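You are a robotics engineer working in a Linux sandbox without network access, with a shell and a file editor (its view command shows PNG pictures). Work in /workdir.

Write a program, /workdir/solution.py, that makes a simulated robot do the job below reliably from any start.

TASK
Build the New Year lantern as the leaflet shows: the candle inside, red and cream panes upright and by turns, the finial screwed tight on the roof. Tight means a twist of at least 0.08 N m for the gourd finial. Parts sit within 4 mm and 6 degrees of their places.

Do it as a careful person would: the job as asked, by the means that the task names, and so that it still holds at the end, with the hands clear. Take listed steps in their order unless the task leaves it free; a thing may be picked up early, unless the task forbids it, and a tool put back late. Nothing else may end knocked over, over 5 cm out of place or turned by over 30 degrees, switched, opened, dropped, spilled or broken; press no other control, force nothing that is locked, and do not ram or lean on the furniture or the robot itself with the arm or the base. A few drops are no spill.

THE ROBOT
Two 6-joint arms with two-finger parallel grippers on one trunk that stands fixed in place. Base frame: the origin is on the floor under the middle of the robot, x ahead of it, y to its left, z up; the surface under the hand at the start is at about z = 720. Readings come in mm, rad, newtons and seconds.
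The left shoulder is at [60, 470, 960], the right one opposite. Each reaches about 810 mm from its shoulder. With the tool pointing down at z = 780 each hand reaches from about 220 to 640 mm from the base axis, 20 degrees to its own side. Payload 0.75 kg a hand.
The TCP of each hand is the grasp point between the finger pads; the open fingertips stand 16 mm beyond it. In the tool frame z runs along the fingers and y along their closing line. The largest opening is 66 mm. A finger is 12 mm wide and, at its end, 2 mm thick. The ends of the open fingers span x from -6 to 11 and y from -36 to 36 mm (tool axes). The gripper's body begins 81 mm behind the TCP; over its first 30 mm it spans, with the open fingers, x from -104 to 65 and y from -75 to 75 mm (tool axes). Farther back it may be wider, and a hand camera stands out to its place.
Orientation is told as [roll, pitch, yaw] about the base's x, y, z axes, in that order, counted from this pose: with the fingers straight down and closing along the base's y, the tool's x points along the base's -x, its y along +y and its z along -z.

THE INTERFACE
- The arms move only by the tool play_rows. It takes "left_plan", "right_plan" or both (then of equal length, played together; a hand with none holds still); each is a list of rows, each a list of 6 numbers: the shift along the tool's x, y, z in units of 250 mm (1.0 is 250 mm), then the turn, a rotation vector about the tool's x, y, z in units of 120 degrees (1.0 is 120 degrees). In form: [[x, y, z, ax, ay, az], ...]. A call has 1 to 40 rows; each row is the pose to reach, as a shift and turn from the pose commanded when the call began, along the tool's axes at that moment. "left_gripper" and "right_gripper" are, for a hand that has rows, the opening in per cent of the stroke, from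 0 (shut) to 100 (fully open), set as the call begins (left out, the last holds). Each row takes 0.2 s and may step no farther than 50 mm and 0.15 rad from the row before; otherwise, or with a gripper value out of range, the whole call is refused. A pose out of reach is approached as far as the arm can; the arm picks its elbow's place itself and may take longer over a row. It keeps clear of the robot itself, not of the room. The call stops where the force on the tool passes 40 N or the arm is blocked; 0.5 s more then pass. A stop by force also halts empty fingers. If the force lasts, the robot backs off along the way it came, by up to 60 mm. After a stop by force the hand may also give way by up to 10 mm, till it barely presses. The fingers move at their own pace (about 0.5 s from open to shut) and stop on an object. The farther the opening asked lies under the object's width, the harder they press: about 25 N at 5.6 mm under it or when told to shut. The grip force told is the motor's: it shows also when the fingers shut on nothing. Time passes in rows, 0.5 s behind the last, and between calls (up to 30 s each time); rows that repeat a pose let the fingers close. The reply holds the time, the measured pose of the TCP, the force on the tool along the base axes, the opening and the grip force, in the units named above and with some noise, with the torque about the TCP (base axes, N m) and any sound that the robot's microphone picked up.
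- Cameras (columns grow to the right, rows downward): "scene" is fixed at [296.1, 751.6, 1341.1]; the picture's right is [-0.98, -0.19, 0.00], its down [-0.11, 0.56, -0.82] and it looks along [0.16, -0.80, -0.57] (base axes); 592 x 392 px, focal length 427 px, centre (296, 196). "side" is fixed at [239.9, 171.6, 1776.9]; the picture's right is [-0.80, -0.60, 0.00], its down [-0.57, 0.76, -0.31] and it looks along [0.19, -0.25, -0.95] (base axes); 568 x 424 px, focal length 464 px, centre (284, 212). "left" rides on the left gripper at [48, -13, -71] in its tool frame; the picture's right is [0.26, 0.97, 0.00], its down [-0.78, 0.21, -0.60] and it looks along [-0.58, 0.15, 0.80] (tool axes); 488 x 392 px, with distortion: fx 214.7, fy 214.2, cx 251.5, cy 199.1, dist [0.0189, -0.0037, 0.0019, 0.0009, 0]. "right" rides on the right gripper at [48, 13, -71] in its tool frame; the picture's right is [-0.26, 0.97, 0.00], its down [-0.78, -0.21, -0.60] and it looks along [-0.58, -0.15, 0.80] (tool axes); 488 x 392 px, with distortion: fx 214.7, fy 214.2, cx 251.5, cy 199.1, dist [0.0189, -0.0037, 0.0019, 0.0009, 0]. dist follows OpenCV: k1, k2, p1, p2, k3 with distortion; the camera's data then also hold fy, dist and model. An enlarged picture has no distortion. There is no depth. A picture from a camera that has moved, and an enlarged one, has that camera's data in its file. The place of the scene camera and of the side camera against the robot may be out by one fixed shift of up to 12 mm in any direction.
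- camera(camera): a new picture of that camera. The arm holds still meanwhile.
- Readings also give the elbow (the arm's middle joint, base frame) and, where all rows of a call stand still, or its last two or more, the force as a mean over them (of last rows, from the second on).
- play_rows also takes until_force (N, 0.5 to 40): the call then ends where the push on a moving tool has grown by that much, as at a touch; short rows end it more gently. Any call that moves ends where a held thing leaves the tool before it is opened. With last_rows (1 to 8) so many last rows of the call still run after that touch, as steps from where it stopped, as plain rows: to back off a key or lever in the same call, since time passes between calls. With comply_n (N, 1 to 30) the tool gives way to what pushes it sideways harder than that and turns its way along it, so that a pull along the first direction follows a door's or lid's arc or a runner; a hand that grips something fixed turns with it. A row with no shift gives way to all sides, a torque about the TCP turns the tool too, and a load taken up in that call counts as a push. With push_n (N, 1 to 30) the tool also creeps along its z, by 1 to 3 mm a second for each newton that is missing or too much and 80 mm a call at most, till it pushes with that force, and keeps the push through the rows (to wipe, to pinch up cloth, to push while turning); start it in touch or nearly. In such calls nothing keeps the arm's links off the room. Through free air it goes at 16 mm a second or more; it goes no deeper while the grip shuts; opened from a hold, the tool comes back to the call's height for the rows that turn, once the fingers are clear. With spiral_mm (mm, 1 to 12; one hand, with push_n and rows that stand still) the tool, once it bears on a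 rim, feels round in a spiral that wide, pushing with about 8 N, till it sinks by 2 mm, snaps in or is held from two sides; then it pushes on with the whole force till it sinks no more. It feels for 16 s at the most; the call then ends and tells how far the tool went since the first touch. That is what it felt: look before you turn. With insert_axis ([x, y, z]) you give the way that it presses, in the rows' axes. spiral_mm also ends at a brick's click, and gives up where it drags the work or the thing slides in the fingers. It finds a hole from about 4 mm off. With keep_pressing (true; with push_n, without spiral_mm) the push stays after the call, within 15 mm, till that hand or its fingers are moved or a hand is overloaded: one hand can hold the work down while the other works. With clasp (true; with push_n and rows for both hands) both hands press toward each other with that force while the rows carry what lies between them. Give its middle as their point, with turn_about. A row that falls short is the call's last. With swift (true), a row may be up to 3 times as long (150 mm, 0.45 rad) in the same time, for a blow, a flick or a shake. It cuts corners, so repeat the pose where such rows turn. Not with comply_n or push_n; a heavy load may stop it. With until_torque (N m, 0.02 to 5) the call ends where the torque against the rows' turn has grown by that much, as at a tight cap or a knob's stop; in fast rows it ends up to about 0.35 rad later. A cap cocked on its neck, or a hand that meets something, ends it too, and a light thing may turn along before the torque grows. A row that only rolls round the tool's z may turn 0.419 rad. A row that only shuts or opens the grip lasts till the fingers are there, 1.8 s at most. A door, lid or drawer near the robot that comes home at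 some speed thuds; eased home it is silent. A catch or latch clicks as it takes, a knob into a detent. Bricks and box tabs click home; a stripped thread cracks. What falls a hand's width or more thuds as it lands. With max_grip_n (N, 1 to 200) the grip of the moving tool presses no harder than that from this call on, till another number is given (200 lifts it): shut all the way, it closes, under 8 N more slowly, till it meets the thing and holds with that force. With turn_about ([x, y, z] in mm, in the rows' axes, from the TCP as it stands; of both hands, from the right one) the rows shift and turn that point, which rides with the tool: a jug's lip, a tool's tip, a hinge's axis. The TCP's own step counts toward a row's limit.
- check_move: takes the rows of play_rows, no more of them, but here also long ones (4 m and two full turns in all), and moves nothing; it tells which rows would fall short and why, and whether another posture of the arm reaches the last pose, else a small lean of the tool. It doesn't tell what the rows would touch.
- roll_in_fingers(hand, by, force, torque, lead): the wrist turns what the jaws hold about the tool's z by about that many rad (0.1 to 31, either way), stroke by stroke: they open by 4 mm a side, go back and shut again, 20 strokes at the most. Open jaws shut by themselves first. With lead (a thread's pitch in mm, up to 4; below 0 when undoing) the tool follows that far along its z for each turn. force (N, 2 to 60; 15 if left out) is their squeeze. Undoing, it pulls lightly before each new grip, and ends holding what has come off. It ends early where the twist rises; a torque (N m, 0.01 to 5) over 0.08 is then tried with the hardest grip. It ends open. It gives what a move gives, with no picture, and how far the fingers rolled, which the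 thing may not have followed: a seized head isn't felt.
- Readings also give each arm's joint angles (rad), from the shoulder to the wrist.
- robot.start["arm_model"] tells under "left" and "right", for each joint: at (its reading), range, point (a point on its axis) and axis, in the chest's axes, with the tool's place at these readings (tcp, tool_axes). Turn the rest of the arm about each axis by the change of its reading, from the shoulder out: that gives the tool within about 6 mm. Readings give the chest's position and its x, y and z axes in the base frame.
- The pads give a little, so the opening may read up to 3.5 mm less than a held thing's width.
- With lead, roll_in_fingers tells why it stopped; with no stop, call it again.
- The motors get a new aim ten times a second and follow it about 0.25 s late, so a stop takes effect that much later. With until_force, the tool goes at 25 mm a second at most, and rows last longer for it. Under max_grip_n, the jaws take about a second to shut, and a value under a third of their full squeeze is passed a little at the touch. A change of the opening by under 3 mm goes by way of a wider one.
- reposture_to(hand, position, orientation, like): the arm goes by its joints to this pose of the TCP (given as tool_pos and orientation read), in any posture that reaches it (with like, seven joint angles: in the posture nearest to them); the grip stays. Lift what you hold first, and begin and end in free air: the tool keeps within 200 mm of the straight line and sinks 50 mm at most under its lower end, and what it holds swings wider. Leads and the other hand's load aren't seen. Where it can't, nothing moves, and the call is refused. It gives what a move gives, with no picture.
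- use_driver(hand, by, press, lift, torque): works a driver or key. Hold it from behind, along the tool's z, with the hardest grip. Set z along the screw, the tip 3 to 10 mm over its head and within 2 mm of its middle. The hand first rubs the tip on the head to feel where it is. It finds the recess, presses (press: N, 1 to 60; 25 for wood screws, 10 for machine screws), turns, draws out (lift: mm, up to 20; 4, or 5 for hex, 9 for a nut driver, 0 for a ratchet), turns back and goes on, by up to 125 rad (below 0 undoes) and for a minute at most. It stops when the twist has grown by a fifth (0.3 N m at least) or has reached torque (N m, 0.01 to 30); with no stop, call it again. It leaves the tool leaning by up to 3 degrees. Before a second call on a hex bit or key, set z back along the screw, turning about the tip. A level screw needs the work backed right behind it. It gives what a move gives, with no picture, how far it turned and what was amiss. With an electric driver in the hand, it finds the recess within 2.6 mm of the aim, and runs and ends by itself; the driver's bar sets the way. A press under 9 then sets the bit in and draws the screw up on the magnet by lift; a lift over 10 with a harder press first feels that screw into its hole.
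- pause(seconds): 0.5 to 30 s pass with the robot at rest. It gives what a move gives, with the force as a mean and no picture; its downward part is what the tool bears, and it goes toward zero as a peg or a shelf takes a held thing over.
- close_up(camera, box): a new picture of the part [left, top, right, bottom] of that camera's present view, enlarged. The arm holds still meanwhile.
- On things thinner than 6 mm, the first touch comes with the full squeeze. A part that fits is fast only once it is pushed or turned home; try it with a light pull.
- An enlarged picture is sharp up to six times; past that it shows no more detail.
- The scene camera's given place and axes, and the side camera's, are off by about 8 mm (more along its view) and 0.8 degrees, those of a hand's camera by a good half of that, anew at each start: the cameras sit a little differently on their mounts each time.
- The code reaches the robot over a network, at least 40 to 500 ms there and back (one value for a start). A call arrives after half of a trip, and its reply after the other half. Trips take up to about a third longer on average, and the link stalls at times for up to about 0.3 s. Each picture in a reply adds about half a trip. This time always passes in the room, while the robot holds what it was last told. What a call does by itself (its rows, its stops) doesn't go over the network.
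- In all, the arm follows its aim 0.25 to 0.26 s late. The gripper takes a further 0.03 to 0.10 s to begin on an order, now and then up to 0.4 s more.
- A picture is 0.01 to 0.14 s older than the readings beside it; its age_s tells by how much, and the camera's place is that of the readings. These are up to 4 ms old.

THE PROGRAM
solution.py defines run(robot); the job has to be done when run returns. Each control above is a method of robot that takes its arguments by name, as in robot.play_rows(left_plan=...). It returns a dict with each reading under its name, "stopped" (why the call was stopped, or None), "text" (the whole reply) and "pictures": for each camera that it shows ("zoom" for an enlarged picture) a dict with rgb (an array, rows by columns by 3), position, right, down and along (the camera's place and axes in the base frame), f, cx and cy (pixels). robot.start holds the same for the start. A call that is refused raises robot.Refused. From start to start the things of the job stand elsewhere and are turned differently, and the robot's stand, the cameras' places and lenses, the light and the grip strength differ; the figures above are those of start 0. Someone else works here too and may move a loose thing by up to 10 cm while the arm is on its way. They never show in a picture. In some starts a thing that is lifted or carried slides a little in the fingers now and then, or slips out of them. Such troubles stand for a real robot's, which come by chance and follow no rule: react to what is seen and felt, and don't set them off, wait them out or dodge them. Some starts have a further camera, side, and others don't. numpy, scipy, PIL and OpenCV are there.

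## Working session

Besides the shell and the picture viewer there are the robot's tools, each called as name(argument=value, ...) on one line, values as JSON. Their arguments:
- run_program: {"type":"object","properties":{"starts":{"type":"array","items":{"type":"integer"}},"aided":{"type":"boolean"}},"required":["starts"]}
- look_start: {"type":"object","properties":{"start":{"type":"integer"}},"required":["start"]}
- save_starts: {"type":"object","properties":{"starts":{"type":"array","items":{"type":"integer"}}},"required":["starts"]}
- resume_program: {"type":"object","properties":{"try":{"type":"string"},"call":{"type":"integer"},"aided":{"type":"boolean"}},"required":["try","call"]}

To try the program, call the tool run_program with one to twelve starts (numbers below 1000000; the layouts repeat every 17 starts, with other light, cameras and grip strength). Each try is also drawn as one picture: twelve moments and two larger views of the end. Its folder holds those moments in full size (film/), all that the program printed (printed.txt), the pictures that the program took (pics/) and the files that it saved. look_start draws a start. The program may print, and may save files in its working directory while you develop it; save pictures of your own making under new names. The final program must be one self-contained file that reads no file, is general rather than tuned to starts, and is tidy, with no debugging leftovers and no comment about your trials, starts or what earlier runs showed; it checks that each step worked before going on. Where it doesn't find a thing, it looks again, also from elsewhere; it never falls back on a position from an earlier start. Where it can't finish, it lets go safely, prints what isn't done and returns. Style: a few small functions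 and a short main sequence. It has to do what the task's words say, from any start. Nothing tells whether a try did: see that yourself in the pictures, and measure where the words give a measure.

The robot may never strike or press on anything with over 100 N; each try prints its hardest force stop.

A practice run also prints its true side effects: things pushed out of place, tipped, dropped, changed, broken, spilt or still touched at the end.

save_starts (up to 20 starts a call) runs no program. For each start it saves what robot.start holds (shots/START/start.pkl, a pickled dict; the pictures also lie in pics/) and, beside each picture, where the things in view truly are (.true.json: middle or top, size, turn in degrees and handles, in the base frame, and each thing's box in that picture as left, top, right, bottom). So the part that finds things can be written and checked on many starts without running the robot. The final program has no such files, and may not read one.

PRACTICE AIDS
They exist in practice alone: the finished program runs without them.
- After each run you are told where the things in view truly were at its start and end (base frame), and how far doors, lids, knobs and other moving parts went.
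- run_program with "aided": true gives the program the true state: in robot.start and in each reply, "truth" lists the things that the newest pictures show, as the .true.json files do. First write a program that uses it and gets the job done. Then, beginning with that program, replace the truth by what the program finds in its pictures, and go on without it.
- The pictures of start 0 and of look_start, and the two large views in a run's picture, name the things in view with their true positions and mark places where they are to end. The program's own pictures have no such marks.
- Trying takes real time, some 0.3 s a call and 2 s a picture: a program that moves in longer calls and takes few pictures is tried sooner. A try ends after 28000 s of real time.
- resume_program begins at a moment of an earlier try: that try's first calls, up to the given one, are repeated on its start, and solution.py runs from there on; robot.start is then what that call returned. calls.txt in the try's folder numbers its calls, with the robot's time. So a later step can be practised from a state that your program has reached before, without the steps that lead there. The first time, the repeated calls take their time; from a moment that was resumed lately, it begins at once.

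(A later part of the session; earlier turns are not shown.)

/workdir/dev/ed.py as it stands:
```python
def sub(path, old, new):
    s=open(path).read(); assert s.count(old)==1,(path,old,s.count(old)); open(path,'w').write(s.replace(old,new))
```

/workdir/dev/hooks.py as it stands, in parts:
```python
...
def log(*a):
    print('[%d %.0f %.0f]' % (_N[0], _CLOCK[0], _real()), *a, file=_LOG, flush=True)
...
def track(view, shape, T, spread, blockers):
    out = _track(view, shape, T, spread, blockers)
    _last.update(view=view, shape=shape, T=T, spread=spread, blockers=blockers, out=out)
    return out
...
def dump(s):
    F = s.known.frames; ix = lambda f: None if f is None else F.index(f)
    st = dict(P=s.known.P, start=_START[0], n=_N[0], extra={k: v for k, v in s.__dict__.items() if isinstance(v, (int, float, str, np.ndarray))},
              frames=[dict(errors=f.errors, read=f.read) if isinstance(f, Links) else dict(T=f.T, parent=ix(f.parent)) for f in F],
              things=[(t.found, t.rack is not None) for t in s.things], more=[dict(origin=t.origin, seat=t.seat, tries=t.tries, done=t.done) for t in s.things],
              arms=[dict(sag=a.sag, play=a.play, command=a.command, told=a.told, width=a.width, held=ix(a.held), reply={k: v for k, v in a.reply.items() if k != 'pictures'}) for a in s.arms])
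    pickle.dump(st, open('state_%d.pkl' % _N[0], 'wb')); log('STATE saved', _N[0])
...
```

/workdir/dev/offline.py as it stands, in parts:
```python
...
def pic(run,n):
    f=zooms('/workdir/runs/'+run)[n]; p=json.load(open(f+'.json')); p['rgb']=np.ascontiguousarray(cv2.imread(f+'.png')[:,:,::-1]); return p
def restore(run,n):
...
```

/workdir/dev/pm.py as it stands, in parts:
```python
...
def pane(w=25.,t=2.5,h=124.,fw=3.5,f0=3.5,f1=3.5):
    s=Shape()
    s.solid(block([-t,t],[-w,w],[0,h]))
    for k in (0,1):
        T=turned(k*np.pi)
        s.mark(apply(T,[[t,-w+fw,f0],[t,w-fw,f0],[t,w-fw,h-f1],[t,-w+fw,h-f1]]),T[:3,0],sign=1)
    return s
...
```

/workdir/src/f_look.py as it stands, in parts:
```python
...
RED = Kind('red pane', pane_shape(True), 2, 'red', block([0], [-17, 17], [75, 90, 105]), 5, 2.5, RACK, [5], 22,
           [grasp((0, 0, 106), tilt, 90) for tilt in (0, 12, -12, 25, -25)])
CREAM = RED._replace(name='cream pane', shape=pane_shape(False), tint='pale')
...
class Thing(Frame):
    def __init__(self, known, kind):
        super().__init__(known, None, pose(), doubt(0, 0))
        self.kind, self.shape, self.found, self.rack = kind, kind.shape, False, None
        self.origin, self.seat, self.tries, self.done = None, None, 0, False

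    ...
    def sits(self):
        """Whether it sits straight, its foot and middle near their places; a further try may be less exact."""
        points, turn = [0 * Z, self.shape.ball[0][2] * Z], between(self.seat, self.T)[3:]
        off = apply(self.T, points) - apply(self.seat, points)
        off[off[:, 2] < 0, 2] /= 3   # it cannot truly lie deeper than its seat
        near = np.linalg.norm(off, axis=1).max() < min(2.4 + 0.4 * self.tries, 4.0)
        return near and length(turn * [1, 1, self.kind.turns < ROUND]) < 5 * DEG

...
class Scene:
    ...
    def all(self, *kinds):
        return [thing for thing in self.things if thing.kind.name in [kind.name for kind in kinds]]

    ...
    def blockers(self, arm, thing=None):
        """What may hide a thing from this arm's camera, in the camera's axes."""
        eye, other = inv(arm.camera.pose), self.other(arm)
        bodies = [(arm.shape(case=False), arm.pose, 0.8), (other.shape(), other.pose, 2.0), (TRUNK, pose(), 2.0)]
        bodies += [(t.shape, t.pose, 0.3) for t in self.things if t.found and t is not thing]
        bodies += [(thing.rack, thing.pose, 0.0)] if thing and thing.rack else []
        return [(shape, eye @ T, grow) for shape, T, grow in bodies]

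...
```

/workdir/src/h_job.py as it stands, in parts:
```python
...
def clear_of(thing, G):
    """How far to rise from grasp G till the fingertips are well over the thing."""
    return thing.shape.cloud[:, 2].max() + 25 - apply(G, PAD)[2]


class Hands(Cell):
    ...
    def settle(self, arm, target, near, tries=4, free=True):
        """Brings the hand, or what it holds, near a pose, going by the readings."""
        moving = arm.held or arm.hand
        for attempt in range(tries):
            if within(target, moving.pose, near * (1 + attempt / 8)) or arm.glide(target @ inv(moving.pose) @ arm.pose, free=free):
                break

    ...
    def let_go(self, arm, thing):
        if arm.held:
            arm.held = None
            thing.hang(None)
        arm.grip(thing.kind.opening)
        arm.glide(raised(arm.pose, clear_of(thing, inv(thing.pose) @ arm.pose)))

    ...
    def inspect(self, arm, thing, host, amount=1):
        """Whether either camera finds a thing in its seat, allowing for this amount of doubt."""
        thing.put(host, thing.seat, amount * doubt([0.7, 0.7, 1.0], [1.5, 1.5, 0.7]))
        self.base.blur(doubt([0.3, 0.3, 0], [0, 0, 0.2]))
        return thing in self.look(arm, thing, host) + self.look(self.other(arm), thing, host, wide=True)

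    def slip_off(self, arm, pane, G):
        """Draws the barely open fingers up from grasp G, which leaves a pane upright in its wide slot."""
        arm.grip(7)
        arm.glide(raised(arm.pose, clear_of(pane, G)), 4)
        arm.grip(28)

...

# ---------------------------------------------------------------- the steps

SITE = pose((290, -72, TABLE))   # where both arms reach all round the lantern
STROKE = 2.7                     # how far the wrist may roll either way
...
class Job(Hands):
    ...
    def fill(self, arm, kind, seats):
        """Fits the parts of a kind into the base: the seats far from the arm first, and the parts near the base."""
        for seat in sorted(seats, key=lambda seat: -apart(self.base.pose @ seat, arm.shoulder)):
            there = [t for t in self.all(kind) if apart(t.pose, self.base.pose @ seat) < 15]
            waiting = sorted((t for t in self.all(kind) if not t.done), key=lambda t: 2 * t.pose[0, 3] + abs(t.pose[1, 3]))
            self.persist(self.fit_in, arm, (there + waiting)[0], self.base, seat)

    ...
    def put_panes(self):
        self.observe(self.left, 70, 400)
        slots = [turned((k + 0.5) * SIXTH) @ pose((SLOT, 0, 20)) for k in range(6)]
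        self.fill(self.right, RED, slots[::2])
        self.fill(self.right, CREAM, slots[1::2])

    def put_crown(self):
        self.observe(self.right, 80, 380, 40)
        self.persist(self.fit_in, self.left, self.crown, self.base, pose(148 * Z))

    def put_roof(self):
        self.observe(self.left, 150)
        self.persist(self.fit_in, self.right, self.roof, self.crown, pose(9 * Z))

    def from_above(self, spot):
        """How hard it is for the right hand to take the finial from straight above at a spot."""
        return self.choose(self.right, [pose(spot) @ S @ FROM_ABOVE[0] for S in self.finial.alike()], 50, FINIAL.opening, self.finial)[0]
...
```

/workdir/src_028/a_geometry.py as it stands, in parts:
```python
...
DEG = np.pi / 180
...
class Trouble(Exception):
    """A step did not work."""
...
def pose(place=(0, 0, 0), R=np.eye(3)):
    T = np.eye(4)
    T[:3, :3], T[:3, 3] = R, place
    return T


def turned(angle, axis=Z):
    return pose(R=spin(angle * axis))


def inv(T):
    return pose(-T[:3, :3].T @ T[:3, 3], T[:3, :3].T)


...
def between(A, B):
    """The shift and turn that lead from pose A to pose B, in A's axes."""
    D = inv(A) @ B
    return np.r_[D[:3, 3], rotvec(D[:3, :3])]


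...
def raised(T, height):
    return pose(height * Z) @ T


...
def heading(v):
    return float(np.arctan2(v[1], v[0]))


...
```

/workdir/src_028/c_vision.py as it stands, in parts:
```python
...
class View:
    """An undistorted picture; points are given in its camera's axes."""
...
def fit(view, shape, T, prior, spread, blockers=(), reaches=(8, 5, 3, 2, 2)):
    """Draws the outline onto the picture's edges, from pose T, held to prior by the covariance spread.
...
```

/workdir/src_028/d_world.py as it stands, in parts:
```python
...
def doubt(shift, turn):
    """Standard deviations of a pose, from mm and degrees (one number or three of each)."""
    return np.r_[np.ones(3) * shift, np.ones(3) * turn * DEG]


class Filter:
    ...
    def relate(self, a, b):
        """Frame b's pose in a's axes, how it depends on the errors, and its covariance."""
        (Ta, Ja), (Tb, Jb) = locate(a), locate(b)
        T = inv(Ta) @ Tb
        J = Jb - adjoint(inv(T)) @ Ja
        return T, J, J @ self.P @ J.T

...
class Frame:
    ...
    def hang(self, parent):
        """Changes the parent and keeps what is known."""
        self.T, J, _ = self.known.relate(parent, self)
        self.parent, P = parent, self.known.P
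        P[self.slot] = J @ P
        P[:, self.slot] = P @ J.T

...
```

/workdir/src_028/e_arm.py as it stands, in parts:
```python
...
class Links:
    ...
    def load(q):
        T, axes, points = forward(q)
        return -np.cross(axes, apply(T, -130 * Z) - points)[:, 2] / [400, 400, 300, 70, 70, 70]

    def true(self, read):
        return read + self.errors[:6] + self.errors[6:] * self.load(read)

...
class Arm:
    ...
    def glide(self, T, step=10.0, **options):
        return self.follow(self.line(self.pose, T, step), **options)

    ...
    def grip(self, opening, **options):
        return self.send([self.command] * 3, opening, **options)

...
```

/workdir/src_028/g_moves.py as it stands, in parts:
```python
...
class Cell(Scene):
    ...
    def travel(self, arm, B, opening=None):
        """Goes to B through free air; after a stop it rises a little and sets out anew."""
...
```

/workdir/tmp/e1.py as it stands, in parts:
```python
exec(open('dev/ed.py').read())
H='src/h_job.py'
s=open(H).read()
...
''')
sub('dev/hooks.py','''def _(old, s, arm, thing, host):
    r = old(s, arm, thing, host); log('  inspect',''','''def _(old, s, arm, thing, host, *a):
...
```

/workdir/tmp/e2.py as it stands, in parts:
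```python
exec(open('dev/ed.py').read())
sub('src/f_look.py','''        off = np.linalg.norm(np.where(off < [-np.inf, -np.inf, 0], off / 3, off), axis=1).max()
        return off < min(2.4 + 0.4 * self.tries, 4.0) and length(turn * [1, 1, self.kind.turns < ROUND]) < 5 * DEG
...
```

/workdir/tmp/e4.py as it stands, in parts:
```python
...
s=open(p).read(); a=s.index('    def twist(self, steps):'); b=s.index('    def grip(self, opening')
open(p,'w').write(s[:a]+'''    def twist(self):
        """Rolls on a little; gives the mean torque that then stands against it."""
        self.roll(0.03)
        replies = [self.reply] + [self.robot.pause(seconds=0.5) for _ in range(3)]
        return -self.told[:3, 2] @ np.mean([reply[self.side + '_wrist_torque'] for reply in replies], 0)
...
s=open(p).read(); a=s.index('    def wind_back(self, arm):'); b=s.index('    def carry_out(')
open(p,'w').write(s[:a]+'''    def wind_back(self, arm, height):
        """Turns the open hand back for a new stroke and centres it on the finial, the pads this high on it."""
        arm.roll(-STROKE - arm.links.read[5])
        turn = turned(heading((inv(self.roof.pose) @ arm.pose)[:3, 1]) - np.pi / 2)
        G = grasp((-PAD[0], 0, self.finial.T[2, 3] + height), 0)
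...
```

View /workdir/runs/030_start35/film.png

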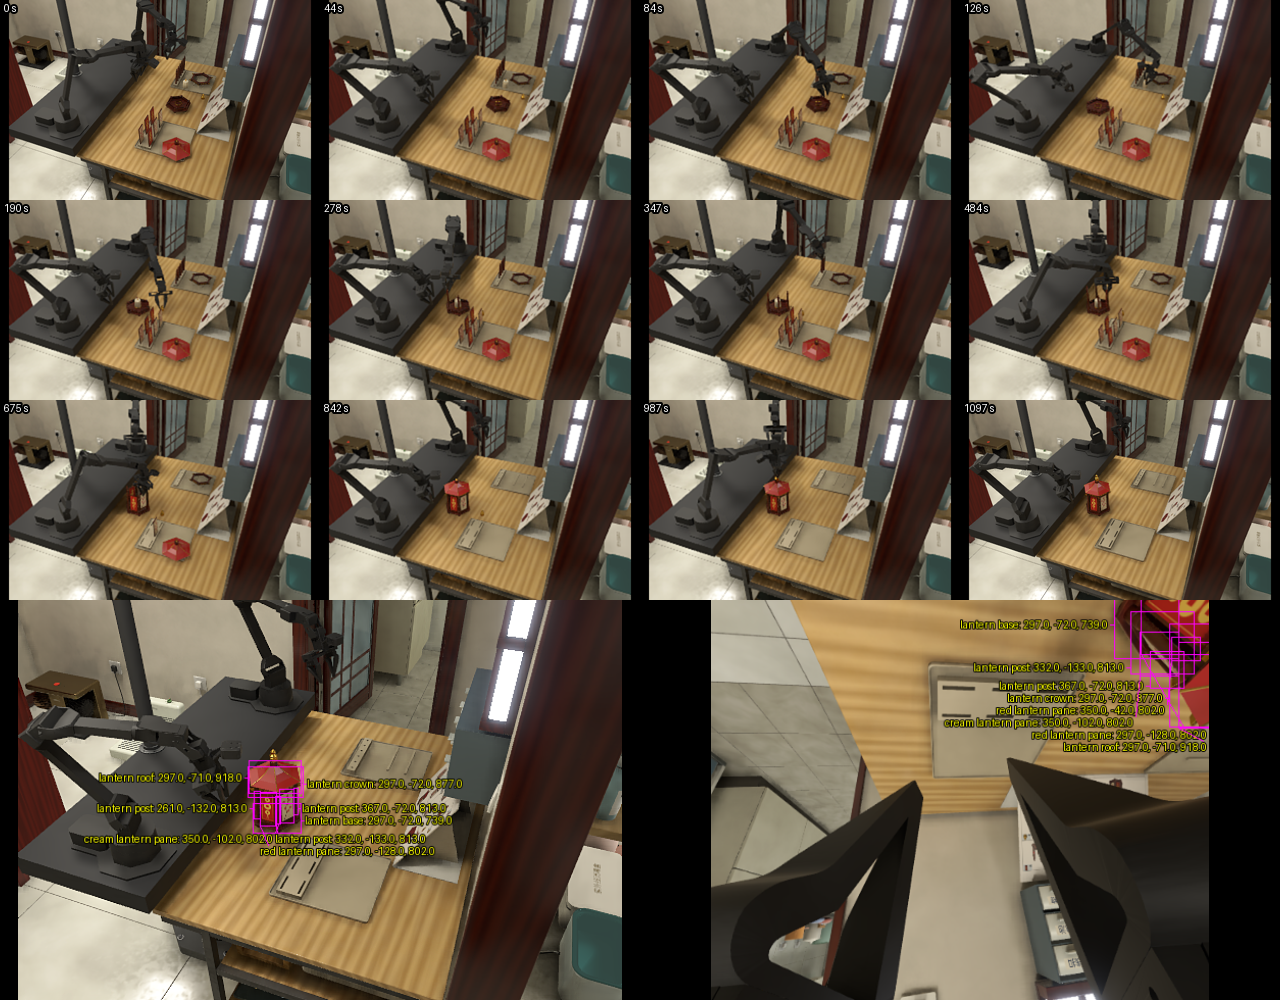

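```bash
cd /workdir; cat dev/panefit.py | head -40; cat dev/ov.py; cat dev/sheet.py | head -30; for r in runs/030_*; do echo $r $(grep "inspect 1.* pane" $r/log.txt | sed 's/.*\] \[\(.*\)\] hand.*/\1/' | awk '{printf "%s ", $2}') "|" $(grep "inspect [rc].* pane" $r/log.txt | sed 's/.*\] \[\(.*\)\] hand.*/\1/' | awk '{printf "%s ", $2}'); done
```

```text
"""true lean of each pane against what inspect measured"""
import pickle,sys,numpy as np,re
for run in sys.argv[1:]:
    f=open(f'runs/{run}/truth.pkl','rb'); TT={}
    while True:
        try: n,c,t=pickle.load(f); TT[n]=t
        except EOFError: break
    L=open(f'runs/{run}/log.txt').read().split('\n')
    cur=None; rows=[]
    for l in L:
        if not l.startswith('['): continue
        n=int(l[1:].split()[0]); m=l.split('] ',1)[1].strip()
        if m.startswith('FIT ') : rows=[]
        if 'pane' in m and m.startswith('inspect'):
            v=[float(x) for x in re.findall(r'-?\d+\.\d*',m)]; rows.append((n,v[0],v[1],v[4]))
        if m.startswith('FITTED') and 'pane' in m:
            p=np.array([float(x) for x in re.findall(r'-?\d+\.\d*',m)][:3]); out=[]
            for k,x,y,s in rows:
                t=TT[max(q for q in TT if q<=k)]; b=[q for q in t if 'base' in q['name']]; q=min(t,key=lambda q:np.linalg.norm(q['centre']-p))
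                r=np.hypot(*(np.array(q['centre'])-b[0]['centre'])[:2])-60.6 if b else np.nan
                out.append('%d: x%.1f y%.1f s%.1f/T%d(%.1f)'%(k,x,y,s,q['tilt']*np.sign(r) if b else q['tilt'],r))
            print(run[-7:],m.split()[1],' '.join(m.split()[2:4]),' | '.join(out))
"""ov.py run from to [cols] [pattern] -> tmp/ov.png"""
import sys,glob,cv2
sys.path.insert(0,'/workdir/dev')
from sheet import *
d=glob.glob('/workdir/runs/'+sys.argv[1]+'*')[0]
ns=set()
for a in sys.argv[2].split(','):
    a=[int(x) for x in a.split('-')]; ns|=set(range(a[0],a[-1]+1))
fs=sorted(glob.glob(d+'/ov/*.jpg'),key=lambda f:int(f.split('_')[-1][:-4]))
fs=[f for f in fs if int(f.split('/')[-1][:4]) in ns]
ims=[cv2.imread(f) for f in fs]
have={int(f.split('/')[-1][:4]) for f in fs}
for n in sorted(ns-have):
    for f in [zooms(d)[n]+'.png'] if n in zooms(d) else []: ims.append((255*(cv2.imread(f)/255.)**.7).astype(np.uint8))
cols=int(sys.argv[3]) if len(sys.argv)>3 else min(4,len(ims)); k=float(sys.argv[4]) if len(sys.argv)>4 else 1
sheet(ims,'/workdir/tmp/ov.png',cols,(int(488*k),int(392*k)))
import cv2,numpy as np
def sheet(ims,path,cols=4,size=(488,392),labels=None):
    out=[]
    for i,im in enumerate(ims):
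        s=min(size[0]/im.shape[1],size[1]/im.shape[0]); im=cv2.resize(im,None,fx=s,fy=s,interpolation=cv2.INTER_AREA if s<1 else cv2.INTER_CUBIC)
        c=np.zeros((size[1],size[0],3),np.uint8); c[:im.shape[0],:im.shape[1]]=im[:size[1],:size[0]]
        if labels: cv2.putText(c,str(labels[i]),(4,16),0,.55,(0,0,0),3); cv2.putText(c,str(labels[i]),(4,16),0,.55,(0,255,255),1)
        out.append(c)
    while len(out)%cols: out.append(out[0]*0)
    cv2.imwrite(path,np.vstack([np.hstack(out[i:i+cols]) for i in range(0,len(out),cols)]))
def bgr(p): return (255*(p['rgb'][:,:,::-1]/255.)**0.7).astype(np.uint8)
import glob as _g, functools as _f
@_f.lru_cache(None)
def zooms(d):
    """call number -> picture path stem"""
    ns=[int(l.split()[0]) for l in open(d+'/calls.txt') if 'close_up' in l]
    fs=sorted(_g.glob(d+'/pics/*_zoom.png'),key=lambda f:int(f.split('/')[-1].split('_')[0]))
    return {n:f[:-4] for n,f in zip(ns[::-1],fs[::-1])}
runs/030_start34 0.5 0.5 -0.1 -0. 0.4 -0.2 | 0.5 0.5 -0.1 -0. 0.4 0.
runs/030_start35 0. 0.6 -1.1 -0.6 0.6 1. | 0. 0.5 -0.9 1.5 -0.6 -2.4 0.6 0.9
runs/030_start36 0.9 0.9 0.5 0.3 0.1 -0.1 | 0.9 0.9 0.5 0.3 0.1 -0.1
runs/030_start37 0.4 0.6 0.6 0.3 0.2 -0. | 0.4 0.5 0.7 0.3 0.2 0.
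runs/030_start38 0.4 0.6 0.7 0. 0.8 -0.2 | 0.4 0.6 0.6 0. 0.8 -0.2
runs/030_start39 0.1 0.6 0.1 0.2 1. 0.7 | 0.3 0.6 0.1 0.2 0.9 0.7
runs/030_start40 0.5 0.9 0.4 -0.2 0.4 0. | 0.5 0.9 0.4 -0.2 0.5 4.6 0.
runs/030_start41 0.3 1.1 1.1 0.2 -0. -0.2 | 0.3 1.1 1.1 0.2 -0. -0.2
runs/030_start42 0.1 0.3 0.9 -0.4 -0.1 -0.2 | 0.1 4.7 0.3 -3.2 3.2 0.9 -0.4 2.9 -0.2 -0.2
runs/030_start43 0.6 0.5 0.5 0.2 0.3 0.2 | 0.9 0.4 0.6 0.2 0.4 0.4
runs/030_start44 0.4 0.6 0.5 -0.3 0.5 0.5 | 0.4 0.6 0.5 -0.3 1.5 0.4 1.5 0.5
runs/030_start45 0.4 0.4 0.2 0.1 0.1 -0.2 | 0.4 -1.6 0.4 0.2 0.1 0.1 -0.2
```

```bash
cd /workdir; cat > tmp/p9.py <<'EOF'
import sys,re; sys.path.insert(0,'dev')
from offline import *
run='030_start35'; s=restore(run,322); pane=s.things[9]; arm=s.left
ns=sorted({int(l[1:].split()[0]) for l in open('runs/%s/log.txt'%run) if 'measure l ' in l and 315<int(l[1:].split()[0])<420})
clock={int(l[1:].split()[0]):l[1:].split()[1] for l in open('runs/%s/log.txt'%run) if l.startswith('[')}
for n in ns:
    v=View(pic(run,n)); Tb,_,sp=s.known.relate(arm.camera,s.base)
    Tb,sc,_=track(v,s.base.shape,Tb,np.diag(doubt([1,1,.3],[.1,.1,.5])**2),s.blockers(arm,s.base))
    out=[]
    for a in (0,-2,-4):
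        T=Tb@pane.seat@turned(a*DEG,Y)
        f,sc2,_=fit(v,pane.shape,T,T,np.diag(doubt([.7,.7,1],[.5,1.5,.5])**2),s.blockers(arm,pane))
        out.append('%.1f(%.2f)'%(between(Tb@pane.seat,f)[4]/DEG,sc2))
    print(n,clock[n],'%.2f'%sc,out)
EOF
python3 tmp/p9.py; grep -n "SLIPPED" -B22 -A16 runs/030_start39/log.txt | cut -c1-200 | grep -v "     move" | head -60
```

```text
320 579 0.69 ['-0.6(0.78)', '-0.8(0.78)', '-1.0(0.78)']
322 579 0.70 ['-0.6(0.78)', '-0.8(0.78)', '-1.0(0.78)']
333 606 0.66 ['-0.9(0.71)', '-1.4(0.70)', '-1.7(0.70)']
337 614 0.55 ['-0.7(0.74)', '-0.9(0.74)', '-1.2(0.73)']
340 616 0.51 ['-0.7(0.71)', '-1.1(0.70)', '-1.4(0.70)']
349 631 0.50 ['-3.2(0.77)', '-3.6(0.77)', '-4.0(0.77)']
355 642 0.50 ['-3.2(0.78)', '-3.6(0.78)', '-4.0(0.78)']
357 642 0.51 ['-3.2(0.78)', '-3.6(0.78)', '-4.0(0.78)']
367 667 0.51 ['-3.6(0.67)', '-4.0(0.67)', '-4.3(0.67)']
370 673 0.50 ['-3.5(0.79)', '-3.6(0.79)', '-3.8(0.79)']
373 675 0.51 ['-3.4(0.78)', '-3.6(0.79)', '-3.8(0.79)']
381 689 0.51 ['-3.5(0.80)', '-3.6(0.80)', '-3.8(0.80)']
388 702 0.52 ['-3.4(0.79)', '-3.6(0.79)', '-3.8(0.79)']
390 702 0.51 ['-3.4(0.79)', '-3.6(0.79)', '-3.8(0.79)']
400 722 0.48 ['-3.6(0.67)', '-3.9(0.67)', '-4.3(0.67)']
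403 728 0.50 ['-3.5(0.78)', '-3.6(0.78)', '-3.8(0.78)']
407 732 0.50 ['-3.4(0.78)', '-3.6(0.79)', '-3.8(0.79)']
416 747 0.51 ['-3.4(0.76)', '-3.6(0.76)', '-3.8(0.76)']
418 747 0.51 ['-3.4(0.77)', '-3.6(0.76)', '-3.8(0.76)']
826-[447 738 1629]   left True [0.3 0.2 0.4] [ 0.2 -0.   0. ] middle [0.3  0.15 0.45]
827-[447 738 1629] FITTED True crown14 at [290.44 -72.98 876.98] in host [  0.31   0.17 148.45] off 0.4 lean 0.2
828-[447 738 1629] STATE saved 447
829-[447 738 1629] STATE saved 447
830-[447 738 1629] STEP put_roof
831-[448 744 1635]   travel l [ 195.  129. 1038.] err [-0.8  0.2 -0.1] [ 0.1 -0.  -0. ] q [-1.2  -0.23  2.08  0.01  0.43 -0.05] cpu 0.1
832-[448 744 1635] FIT roof15
833-[448 744 1635] TAKE roof15 at [ 622.97 -348.54  725.  ] cost 0.08
834-[448 744 1635]   plan r tilt 15 z 63 q [ 0.21  0.99  1.04  0.02  0.85 -0.08] goal [290.44 -72.98 876.98] [ 1.02  0.42  1.48  0.06  0.99 -0.23]
835-[449 751 1642]   travel r [ 624. -348.  841.] err [ 1.8 -0.4  0.4] [-0.   0.3  0.1] q [ 0.21  0.93  1.01 -0.01  0.95 -0.1 ] cpu 0.1
836-[450 751 1643]     measure r roof15 score 0.80 amount 930 f 416 moved [ 0.5 -0.3 -0.3] [-0.1 -0.1 -0. ] sd [1.4 1.4 1. ] [0.5 0.5 1. ]
838-[452 754 1646]     measure r roof15 score 0.77 amount 804 f 347 moved [-0.  -0.  -0.5] [-0. -0. -0.] sd [0.4 0.4 0.5] [0.2 0.2 0.2]
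839-[452 754 1646]    steer r roof15 True before [1.4 0.4 2.8] [ 0.1  0.5 -0.1] after [1.3 0.4 2.4] [ 0.1  0.5 -0.1]
842-[455 757 1650]     measure r roof15 score 0.78 amount 810 f 352 moved [0.  0.  0.1] [ 0.1 -0.   0. ] sd [0.3 0.2 0.4] [0.1 0.1 0.1]
843-[455 757 1650]    steer r roof15 True before [-0.6 -1.4 -1. ] [ 0.  -0.2 -0.2] after [-0.6 -1.3 -1. ] [ 0.1 -0.2 -0.2]
844-[455 757 1650]   steered True
845-[456 758 1652]   grip r 0 width 22.8 force 25.1 moved [ 0.5  0.9 -0.2] [-0.   0.2 -0.1]
846-[457 761 1655] STOPPED play_rows stopped in row 10 (right hand): the held thing left the tool; the commanded pose is now the measured one
847-[457 761 1655]    text: stopped in row 10 (right hand): the held thing left the tool; the commanded pose is now the measured one
848:[458 762 1656] SLIPPED the roof slipped out roof15 believed [ 621.95 -351.31  770.48] width 0.0
849-[458 762 1656] STATE saved 458
850-[458 762 1656] FIND AGAIN roof15 [ 621.95 -351.31  770.48]
851-[459 766 1661]   travel r [ 502. -373.  972.] err [-0.8  0.6  0.3] [-0.1 -0.2  0. ] q [ 0.22  0.28  1.63 -0.04  0.79 -0.02] cpu 0.0
852-[459 766 1661] STATE saved 459
853-[460 766 1662]  guesses right roof 16 [0.53 0.51 0.33 0.32 0.25 0.23 0.22 0.22]
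854-[461 766 1664]   confirm roof [ 620. -350.  725.] True 0.78 [ 621.33 -348.7   725.49]
855-[461 766 1664] FOUND AGAIN [ 621.33 -348.7   725.49]
856-[461 766 1664] FIT roof15
857-[461 766 1664] TAKE roof15 at [ 621.33 -348.7   725.49] cost 0.09
858-[461 766 1664]   plan r tilt 15 z 63 q [ 0.2   0.99  1.05  0.03  0.84 -0.1 ] goal [290.44 -72.99 876.97] [ 1.02  0.42  1.48  0.06  0.99 -0.23]
859-[462 770 1667]   travel r [ 622. -349.  842.] err [ 0.7 -0.7  1.6] [ 0.1  0.3 -0.2] q [ 0.21  0.92  1.02 -0.01  0.94 -0.13] cpu 0.0
860-[463 770 1668]     measure r roof15 score 0.78 amount 925 f 413 moved [-0.8 -1.  -0.9] [-0.1  0.2  0.1] sd [1.3 1.3 0.9] [0.5 0.5 1. ]
862-[465 773 1671]     measure r roof15 score 0.76 amount 806 f 347 moved [ 0.2  0.2 -0.1] [-0.1 -0.1 -0.1] sd [0.4 0.4 0.5] [0.2 0.2 0.2]
863-[465 773 1672]    steer r roof15 True before [0.7 0.5 1.1] [ 0.1 -0.   0.2] after [0.7 0.2 1.1] [0.1 0.  0.1]
864-[465 773 1672]   steered True
```

```bash
cd /workdir; cat > dev/t_tight.py <<'EOF'
import sys,glob,re,numpy as np
for r in sorted(glob.glob('/workdir/runs/%s*'%sys.argv[1])):
    L=open(r+'/log.txt').read().split('\n'); H=[float(re.findall(r'-?\d+\.\d*',l.split('FINIAL on roof')[1])[2]) for l in L if 'FINIAL on roof' in l]
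    tw=[(float(l.split(' w ')[1].split()[0]),float(re.findall(r'-?\d+\.\d*',l.split('torque')[1])[2]),float(l.split('lag')[1].split()[0]),float(l.split('grip')[1])) for l in L if 'roll 0.03' in l]
    i=max(k for k,t in enumerate(tw) if t[0]>30)
    print(r[-7:],'H',H,'idle',[t[1] for t in tw[i-3:i+1]],'load',[t[1] for t in tw[i+1:]],'lag',[round(t[2]) for t in tw[i-1:]],'grip',tw[-1][3])
EOF
python3 dev/t_tight.py 030; grep -n "FIND AGAIN" -B12 -A12 runs/030_start34/log.txt | cut -c1-190 | grep -v "     move"
```

```text
start34 H [75.69, 75.1, 74.24, 73.33, 72.51, 71.72, 70.89, 69.83] idle [0.0, 0.03, 0.04, 0.04] load [0.15, 0.2] lag [0, 1, 17, 14] grip 28.7
start35 H [75.45, 74.67, 73.87, 73.05, 72.32, 71.53, 70.66, 69.96, 69.93] idle [0.04, 0.01, 0.01, 0.07] load [0.12, 0.16, 0.13, 0.15, 0.16] lag [7, 7, 12, 17, 14, 14, 15] grip 32.9
start36 H [75.64, 74.88, 74.1, 73.29, 72.44, 71.59, 70.75, 69.97, 69.86] idle [0.01, -0.01, 0.0, -0.01] load [0.17, 0.09, 0.11, 0.17, 0.15, 0.16] lag [7, -1, 11, 12, 17, 11, 17, 16] grip 25.0
start37 H [75.54, 75.12, 74.35, 73.56, 72.7, 71.76, 70.86, 70.04, 69.88] idle [0.03, 0.06, 0.02, 0.03] load [0.08, 0.15, 0.22, 0.19] lag [11, 8, 12, 16, 14, 18] grip 32.7
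start38 H [75.65, 74.86, 74.1, 73.18, 72.38, 71.64, 70.77, 70.08, 69.97] idle [0.03, 0.02, 0.08, 0.04] load [0.1, 0.18, 0.15] lag [9, 7, 11, 17, 12] grip 32.4
start39 H [75.49, 74.8, 74.1, 73.3, 72.53, 71.7, 70.72, 70.03] idle [0.01, 0.04, 0.03, -0.01] load [0.14, 0.16] lag [5, -1, 15, 11] grip 24.5
start40 H [75.62, 74.94, 74.19, 73.32, 72.41, 71.61, 70.79, 69.84] idle [0.0, 0.01, 0.04, 0.01] load [0.17, 0.18, 0.2] lag [10, 8, 13, 13, 15] grip 33.1
start41 H [76.01, 75.11, 73.85, 73.13, 72.37, 71.56, 70.78, 70.25, 70.12] idle [0.05, 0.04, -0.02, 0.07] load [0.05, 0.08, 0.13, 0.14, 0.17, 0.11, 0.13] lag [5, 8, 14, 10, 18, 11, 16, 14, 15] grip 32.8
start42 H [75.77, 74.8, 74.07, 73.24, 72.55, 71.67, 70.73, 70.2] idle [0.05, 0.03, 0.03, 0.03] load [0.27, 0.19] lag [8, 4, 13, 15] grip 21.0
start43 H [75.61, 74.86, 74.09, 73.4, 72.28, 71.67, 70.84, 70.11, 70.1] idle [0.04, 0.03, 0.06, 0.02] load [0.09, 0.17, 0.18] lag [5, 2, 14, 17, 18] grip 32.1
start44 H [75.58, 74.69, 73.95, 73.19, 72.55, 71.73, 70.92, 70.3, 70.08] idle [0.09, 0.02, 0.03, 0.08] load [0.16, 0.09, 0.21, 0.14, 0.16, 0.2] lag [0, 9, 18, 10, 13, 18, 18, 15] grip 33.5
start45 H [75.94, 75.16, 74.2, 73.42, 72.43, 71.55, 70.8, 69.96, 70.07] idle [0.06, 0.02, 0.04, 0.01] load [0.15, 0.24] lag [4, 4, 10, 15] grip 30.2
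139-[82 139 384] STEP fetch_finial
140-[83 143 389]   travel r [ 300. -380. 1030.] err [1.1 0.5 0.6] [-0.2 -0.2 -0. ] q [ 0.35 -0.44  2.1  -0.02  1.06 -0.09] cpu 0.1
141-[84 148 394]   travel l [541. 263. 954.] err [ 1.1 -0.4  0.5] [ 0.2  0.  -0.1] q [-0.41  0.52  1.35 -0.05  0.79 -0.01] cpu 0.1
142-[84 148 394] STATE saved 84
143-[85 148 395]  guesses left finial 3 [0.48 0.45 0.2 ]
144-[86 148 397]   confirm finial [665. 115. 723.] True 0.62 [666.01 115.34 721.85]
145-[87 153 403]   travel l [ 300.  380. 1030.] err [-2.5  1.1 -0.9] [ 0.  -0.3  0.1] q [-0.35 -0.43  2.08 -0.06  1.    0.02] cpu 0.1
146-[87 153 406] TAKE finial16 at [666.01 115.34 721.85] cost 3.96
147-[87 153 406]   plan l tilt 46 z 31 q [-0.53  1.28  0.81  0.    0.25 -0.01] goal [454.71 -93.08 720.  ] [-0.87  1.27  0.84 -0.86  0.42  1.13]
148-[88 164 420]   travel l [662. 118. 793.] err [ 1.5 -0.2 -0. ] [0.1 0.2 0. ] q [-0.53  1.2   0.84 -0.05  0.26 -0.01] cpu 0.1
149-[89 164 422]     measure l finial16 score 0.04 amount 157 f 714 moved [1.2 1.9 3.9] [-0.1  0.1 -0.1] sd [2.3 2.  2.3] [0.6 0.6 0.4]
150-[90 164 423]     measure l finial16 score 0.12 amount 155 f 633 moved [ 3.9 19.1  2.9] [ 0.1 -0.1 -0. ] sd [5.5 5.4 2.3] [0.6 0.6 0.4]
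151:[90 164 423] FIND AGAIN finial16 [666.01 115.34 721.85]
152-[91 168 428]   travel l [554. 174. 974.] err [ 0.7 -0.5 -2.7] [ 0.1 -0.2  0.1] q [-0.54  0.67  1.03 -0.05  0.95 -0.01] cpu 0.1
153-[91 168 428] STATE saved 91
154-[92 168 430]  guesses left finial 2 [0.46 0.38]
155-[93 168 431]   confirm finial [605. 100. 723.] True 0.61 [606.46 100.11 722.31]
156-[93 168 431] FOUND AGAIN [606.46 100.11 722.31]
157-[94 174 439]   travel l [ 300.  380. 1030.] err [-0.8 -0.6 -0.1] [ 0.  -0.1  0.4] q [-0.36 -0.43  2.08 -0.05  1.    0.01] cpu 0.1
158-[94 174 441] TAKE finial16 at [606.46 100.11 722.31] cost 1.41
159-[94 174 441]   plan l tilt 30 z 11 q [-0.61  1.26  0.79  0.07  0.58 -0.13] goal [454.71 -52.13 720.  ] [-0.95  1.25  0.82  0.14  0.56 -0.27]
160-[95 184 454]   travel l [604. 101. 795.] err [-0.6  0.3  1.1] [-0.2 -0.1 -0.2] q [-0.61  1.16  0.79  0.02  0.62 -0.13] cpu 0.1
161-[96 184 457]     measure l finial16 score 0.56 amount 143 f 852 moved [ 0.5 -1.6 -1.6] [-0.1  0.2 -0. ] sd [1.8 1.6 2.3] [0.6 0.6 0.4]
163-[98 187 464]     measure l finial16 score 0.51 amount 148 f 744 moved [-0.3 -0.1 -0.4] [ 0.1  0.5 -0. ] sd [1.  0.5 0.9] [0.4 0.4 0.4]
```

```bash
cd /workdir; cp -r src src_030; cat > tmp/e3.py <<'EOF'
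exec(open('dev/ed.py').read())
H='src/h_job.py'
s=open(H).read()
a=s.index('    def slip_off(self, arm, pane, G):'); b=s.index('\n\n# ---------------------------------------------------------------- the steps')
s=s[:a]+'''    def seated(self, arm, thing, host):
        return any(self.inspect(arm, thing, host, amount) and thing.sits() for amount in (1, 4))

    def slip_off(self, arm, pane):
        """Draws the barely open fingers up from a pane's top, which leaves it upright in its wide slot."""
        arm.grip(7)
        arm.glide(raised(arm.pose, clear_of(pane, pane.grasp)), 4)
        arm.grip(28)

    def straighten(self, arm, pane):
        """For as long as the pane under the hand is seen to lean, takes it by the top again."""
        for _ in range(6):
            seen = self.inspect(arm, pane, self.base)
            foot, slant = between(pane.seat, pane.T)[[0, 4]]
            if not seen or abs(slant) < min(0.7 + 0.15 * pane.tries, 1.4) * DEG:
                return
            over_foot, pane.tries = self.base.pose @ pane.seat @ pose(foot * X) @ pane.grasp, pane.tries + 1
            arm.glide(over_foot, 6)
            self.settle(arm, over_foot, doubt([3, 0.4, 3], 1.0), 2, free=False)
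            self.slip_off(arm, pane)

    def leave(self, arm, thing, host, seat):
        """Lets go of a thing in its seat; tells whether it is seen to sit well there."""
        arm.held, thing.seat, thing.grasp, thing.tries = None, seat, inv(thing.T), thing.tries + 1
        thing.hang(host)
        if thing in self.all(RED, CREAM):
            self.slip_off(arm, thing)
            self.straighten(arm, thing)
        else:
            self.let_go(arm, thing)
        return self.seated(arm, thing, host)
'''+s[b:]
open(H,'w').write(s)
sub(H,'''        self.fill(self.right, CREAM, slots[1::2])
''','''        self.fill(self.right, CREAM, slots[1::2])
        for pane in sorted(self.all(RED, CREAM), key=lambda pane: heading(pane.seat[:, 3])):
            self.check_pane(self.right, pane)

    def check_pane(self, arm, pane):
        """Looks at a pane once more, for it may tip over when another is set in."""
        self.travel(arm, self.base.pose @ pane.seat @ raised(pane.grasp, clear_of(pane, pane.grasp)), 28)
        self.straighten(arm, pane)
        pane.done = self.seated(arm, pane, self.base)
        if not pane.done:
            raise Trouble('a pane does not stand straight')
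''')
sub('src/f_look.py','self.origin, self.seat, self.tries, self.done = None, None, 0, False','self.origin, self.seat, self.grasp, self.tries, self.done = None, None, None, 0, False')
sub('dev/hooks.py','dict(origin=t.origin, seat=t.seat,','dict(origin=t.origin, seat=t.seat, grasp=t.grasp,')
EOF
python3 tmp/e3.py; python3 dev/build.py; for n in 0 5; do timeout 500 python3 dev/smoke.py $n | tail -3; done
grep -n "SLIPPED" -B14 -A30 runs/028_start23/log.txt | cut -c1-190 | grep -v "     move" | head -60; python3 - <<'EOF'
import json,glob
for f in glob.glob('/workdir/shots/6/pics/*.true.json')[:1]:
    d=json.load(open(f)); print(d.keys()); print(d['things'][0])
EOF
```

```text
The lantern is built.
{'repo': 3, 'rows': 295, 'pause': 30} [223]
The lantern is built.
{'repo': 3, 'rows': 297, 'pause': 30} [223]
152-[92 178 397]   travel l [ 300.  380. 1030.] err [-0.1 -0.4 -1.5] [ 0.1 -0.3  0.1] q [-0.36 -0.44  2.1   0.03  1.08 -0.01] cpu 0.1
153-[92 178 399] TAKE finial16 at [671.21  61.02 722.97] cost 7.14
154-[92 178 399]   plan l tilt 49 z 31 q [-0.61  1.41  0.55  0.19  0.34 -0.23] goal [458.21 -95.34 720.  ] [-0.86  1.27  0.85 -1.03  0.39  1.3 ]
155-[93 189 413]   travel l [667.  64. 794.] err [-0.1 -0.2 -0.4] [-0.1  0.1 -0.1] q [-0.61  1.34  0.58  0.21  0.42 -0.23] cpu 0.2
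156-[94 189 416]     measure l finial16 score 0.56 amount 159 f 705 moved [ 0.7 -1.  -0.8] [0.1 0.1 0. ] sd [2.4 2.3 2.3] [0.6 0.6 0.4]
158-[96 192 421]     measure l finial16 score 0.57 amount 151 f 785 moved [-0.3  0.1 -1. ] [-0.  -0.1 -0. ] sd [1.1 0.6 0.7] [0.5 0.5 0.4]
159-[96 192 421]    steer l finial16 True before [ 0.5 -0.3  0.1] [ 0.  -0.2  0.1] after [ 0.  -0.4 -1.1] [ 0.  -0.2  0.1]
160-[96 192 421]   steered True
161-[97 194 424]   grip l 0 width 13.6 force 31.3 moved [-0.  -0.3 -0. ] [ 0.2  0.1 -0. ]
162-[99 198 433]     measure l finial16 score 0.64 amount 129 f 744 moved [-0.1 -0.3 -0.2] [-0.1  0.4  0.1] sd [1.9 1.1 1.6] [1.3 2.  0.6]
163-[99 198 433]   lifted finial16 True pad in thing [-0.12  0.15 31.2 ] lean 0.8
164-[100 202 439] STOPPED play_rows stopped in row 13 (left hand): the held thing left the tool; the commanded pose is now the measured one
165-[100 202 439]    text: stopped in row 13 (left hand): the held thing left the tool; the commanded pose is now the measured one
166:[101 203 442] SLIPPED the finial slipped out finial16 believed [518.13 -57.99 766.71] width 0.0
167-[101 203 442] STATE saved 101
168-[101 203 442] FIND AGAIN finial16 [518.13 -57.99 766.71]
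169-[102 207 447]   travel l [433.  32. 971.] err [-0.4  0.9  0.4] [-0.1  0.1  0.1] q [-0.87  0.69  1.03  0.04  1.03 -0.02] cpu 0.1
170-[102 207 447] STATE saved 102
171-[103 207 449]  guesses left finial 2 [0.41 0.31]
172-[104 207 451]   confirm finial [597.5 -12.5 723. ] False 0.29 
174-[105 211 455]   travel l [544. 263. 951.] err [-0.8 -0.5 -1.1] [-0.1 -0.2  0. ] q [-0.41  0.53  1.35  0.04  0.86 -0.03] cpu 0.0
175-[105 211 455] STATE saved 105
176-[106 211 456]  guesses left finial 3 [0.42 0.37 0.23]
177-[107 211 457]   confirm finial [610. -15. 723.] False 0.27 
178-[108 211 459]   confirm finial [605.   0. 723.] False 0.28 
180-[109 215 462]   travel l [552. 161. 951.] err [ 0.3  0.6 -0.9] [-0.1  0.1  0. ] q [-0.56  0.72  1.05  0.04  0.99 -0.02] cpu 0.0
181-[109 215 462] STATE saved 109
182-[110 215 464]  guesses left finial 4 [0.42 0.35 0.1  0.03]
183-[111 215 466]   confirm finial [607.5  -7.5 723. ] False 0.30 
185-[112 219 470]   travel l [558. 360. 951.] err [-1.  -0.1  0.2] [ 0.  -0.   0.1] q [-0.22  0.48  1.43  0.04  0.84 -0.02] cpu 0.0
186-[112 219 470] STATE saved 112
187-[113 219 471]  guesses left finial 1 [0.17]
188-[114 224 477]   travel l [419.  16. 971.] err [ 0.9  0.9 -0.2] [-0.2  0.2 -0.1] q [-0.94  0.7   1.    0.16  1.06 -0.31] cpu 0.1
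189-[114 224 477] STATE saved 114
190-[115 224 480]  guesses left finial 3 [0.42 0.35 0.13]
191-[116 224 482]   confirm finial [597.5 -12.5 723. ] False 0.28 
193-[117 228 486]   travel l [538. 199. 951.] err [ 0.6  0.6 -0.2] [ 0.  -0.1 -0. ] q [-0.62  0.67  1.13  0.37  1.08 -0.89] cpu 0.0
194-[117 228 486] STATE saved 117
195-[118 228 490]  guesses left finial 1 [0.19]
dict_keys(['time_s', 'things'])
{'name': 'lantern base', 'centre': [535.0, -50.0, 739.0], 'size': [172.0, 149.0, 38.0], 'yaw': -90.0, 'tilt': 0, 'foot_top_z': [720.0, 758.0], 'box': [255, 195, 308, 229]}
```

```bash
cd /workdir; cat dev/t_plan.py | head -30
```

```text
"""offline planning on all layouts with a perfect robot: t_plan.py [-v] [site=x,y] [base=x,y] [fin=x,y] N..."""
import sys,glob,pickle,time,json
for p in sorted(glob.glob('/workdir/src/*.py')): exec(open(p).read())
np.set_printoptions(precision=2,suppress=True,linewidth=200)
V='-v' in sys.argv
OPT={a.split('=')[0]:eval(a.split('=')[1]) for a in sys.argv[1:] if '=' in a}
if 'site' in OPT: SITE[:2,3]=OPT['site']
def truth(n):
    out={}
    for f in glob.glob(f'/workdir/shots/{n}/pics/*.true.json'):
        for t in json.load(open(f))['things']: out[tuple(t['centre'])]=t
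    return list(out.values())
ROWS=[0]; WORST={}
def follow(s,path,opening=None,free=True,**k):
    bad=[q for q in path if not(q[1]<1.41 and 0.25<q[2]<2.65 and abs(q[3])<3 and 0.1<q[4]<2.15 and abs(q[5])<2.95)]
    if bad: print('   LIMIT',s.side,s.held and s.held.kind.name,len(bad),bad[len(bad)//2])
    ROWS[0]+=len(path)+5
    s.links.read=path[-1].copy()
    if opening is not None: s.width=opening
Arm.follow=follow; Arm.anchor=lambda s:None
Arm.roll=Arm.bear=lambda *a,**k:None; Job.screw_down=lambda *a:True
def grip(s,o,**k): s.width=o if o else s.want
Arm.grip=grip
Scene.look=lambda s,arm,t,*a,**k:[t,*a]; Scene.look_at_fingers=lambda s,a:True
def search(s,arm,kinds):
    for t in s.all(*kinds): t.found=True
Scene.search=search
ot=Hands.take
def take(s,arm,t,plan,*a,**k):
    arm.want=t.kind.widths[0]-1
```

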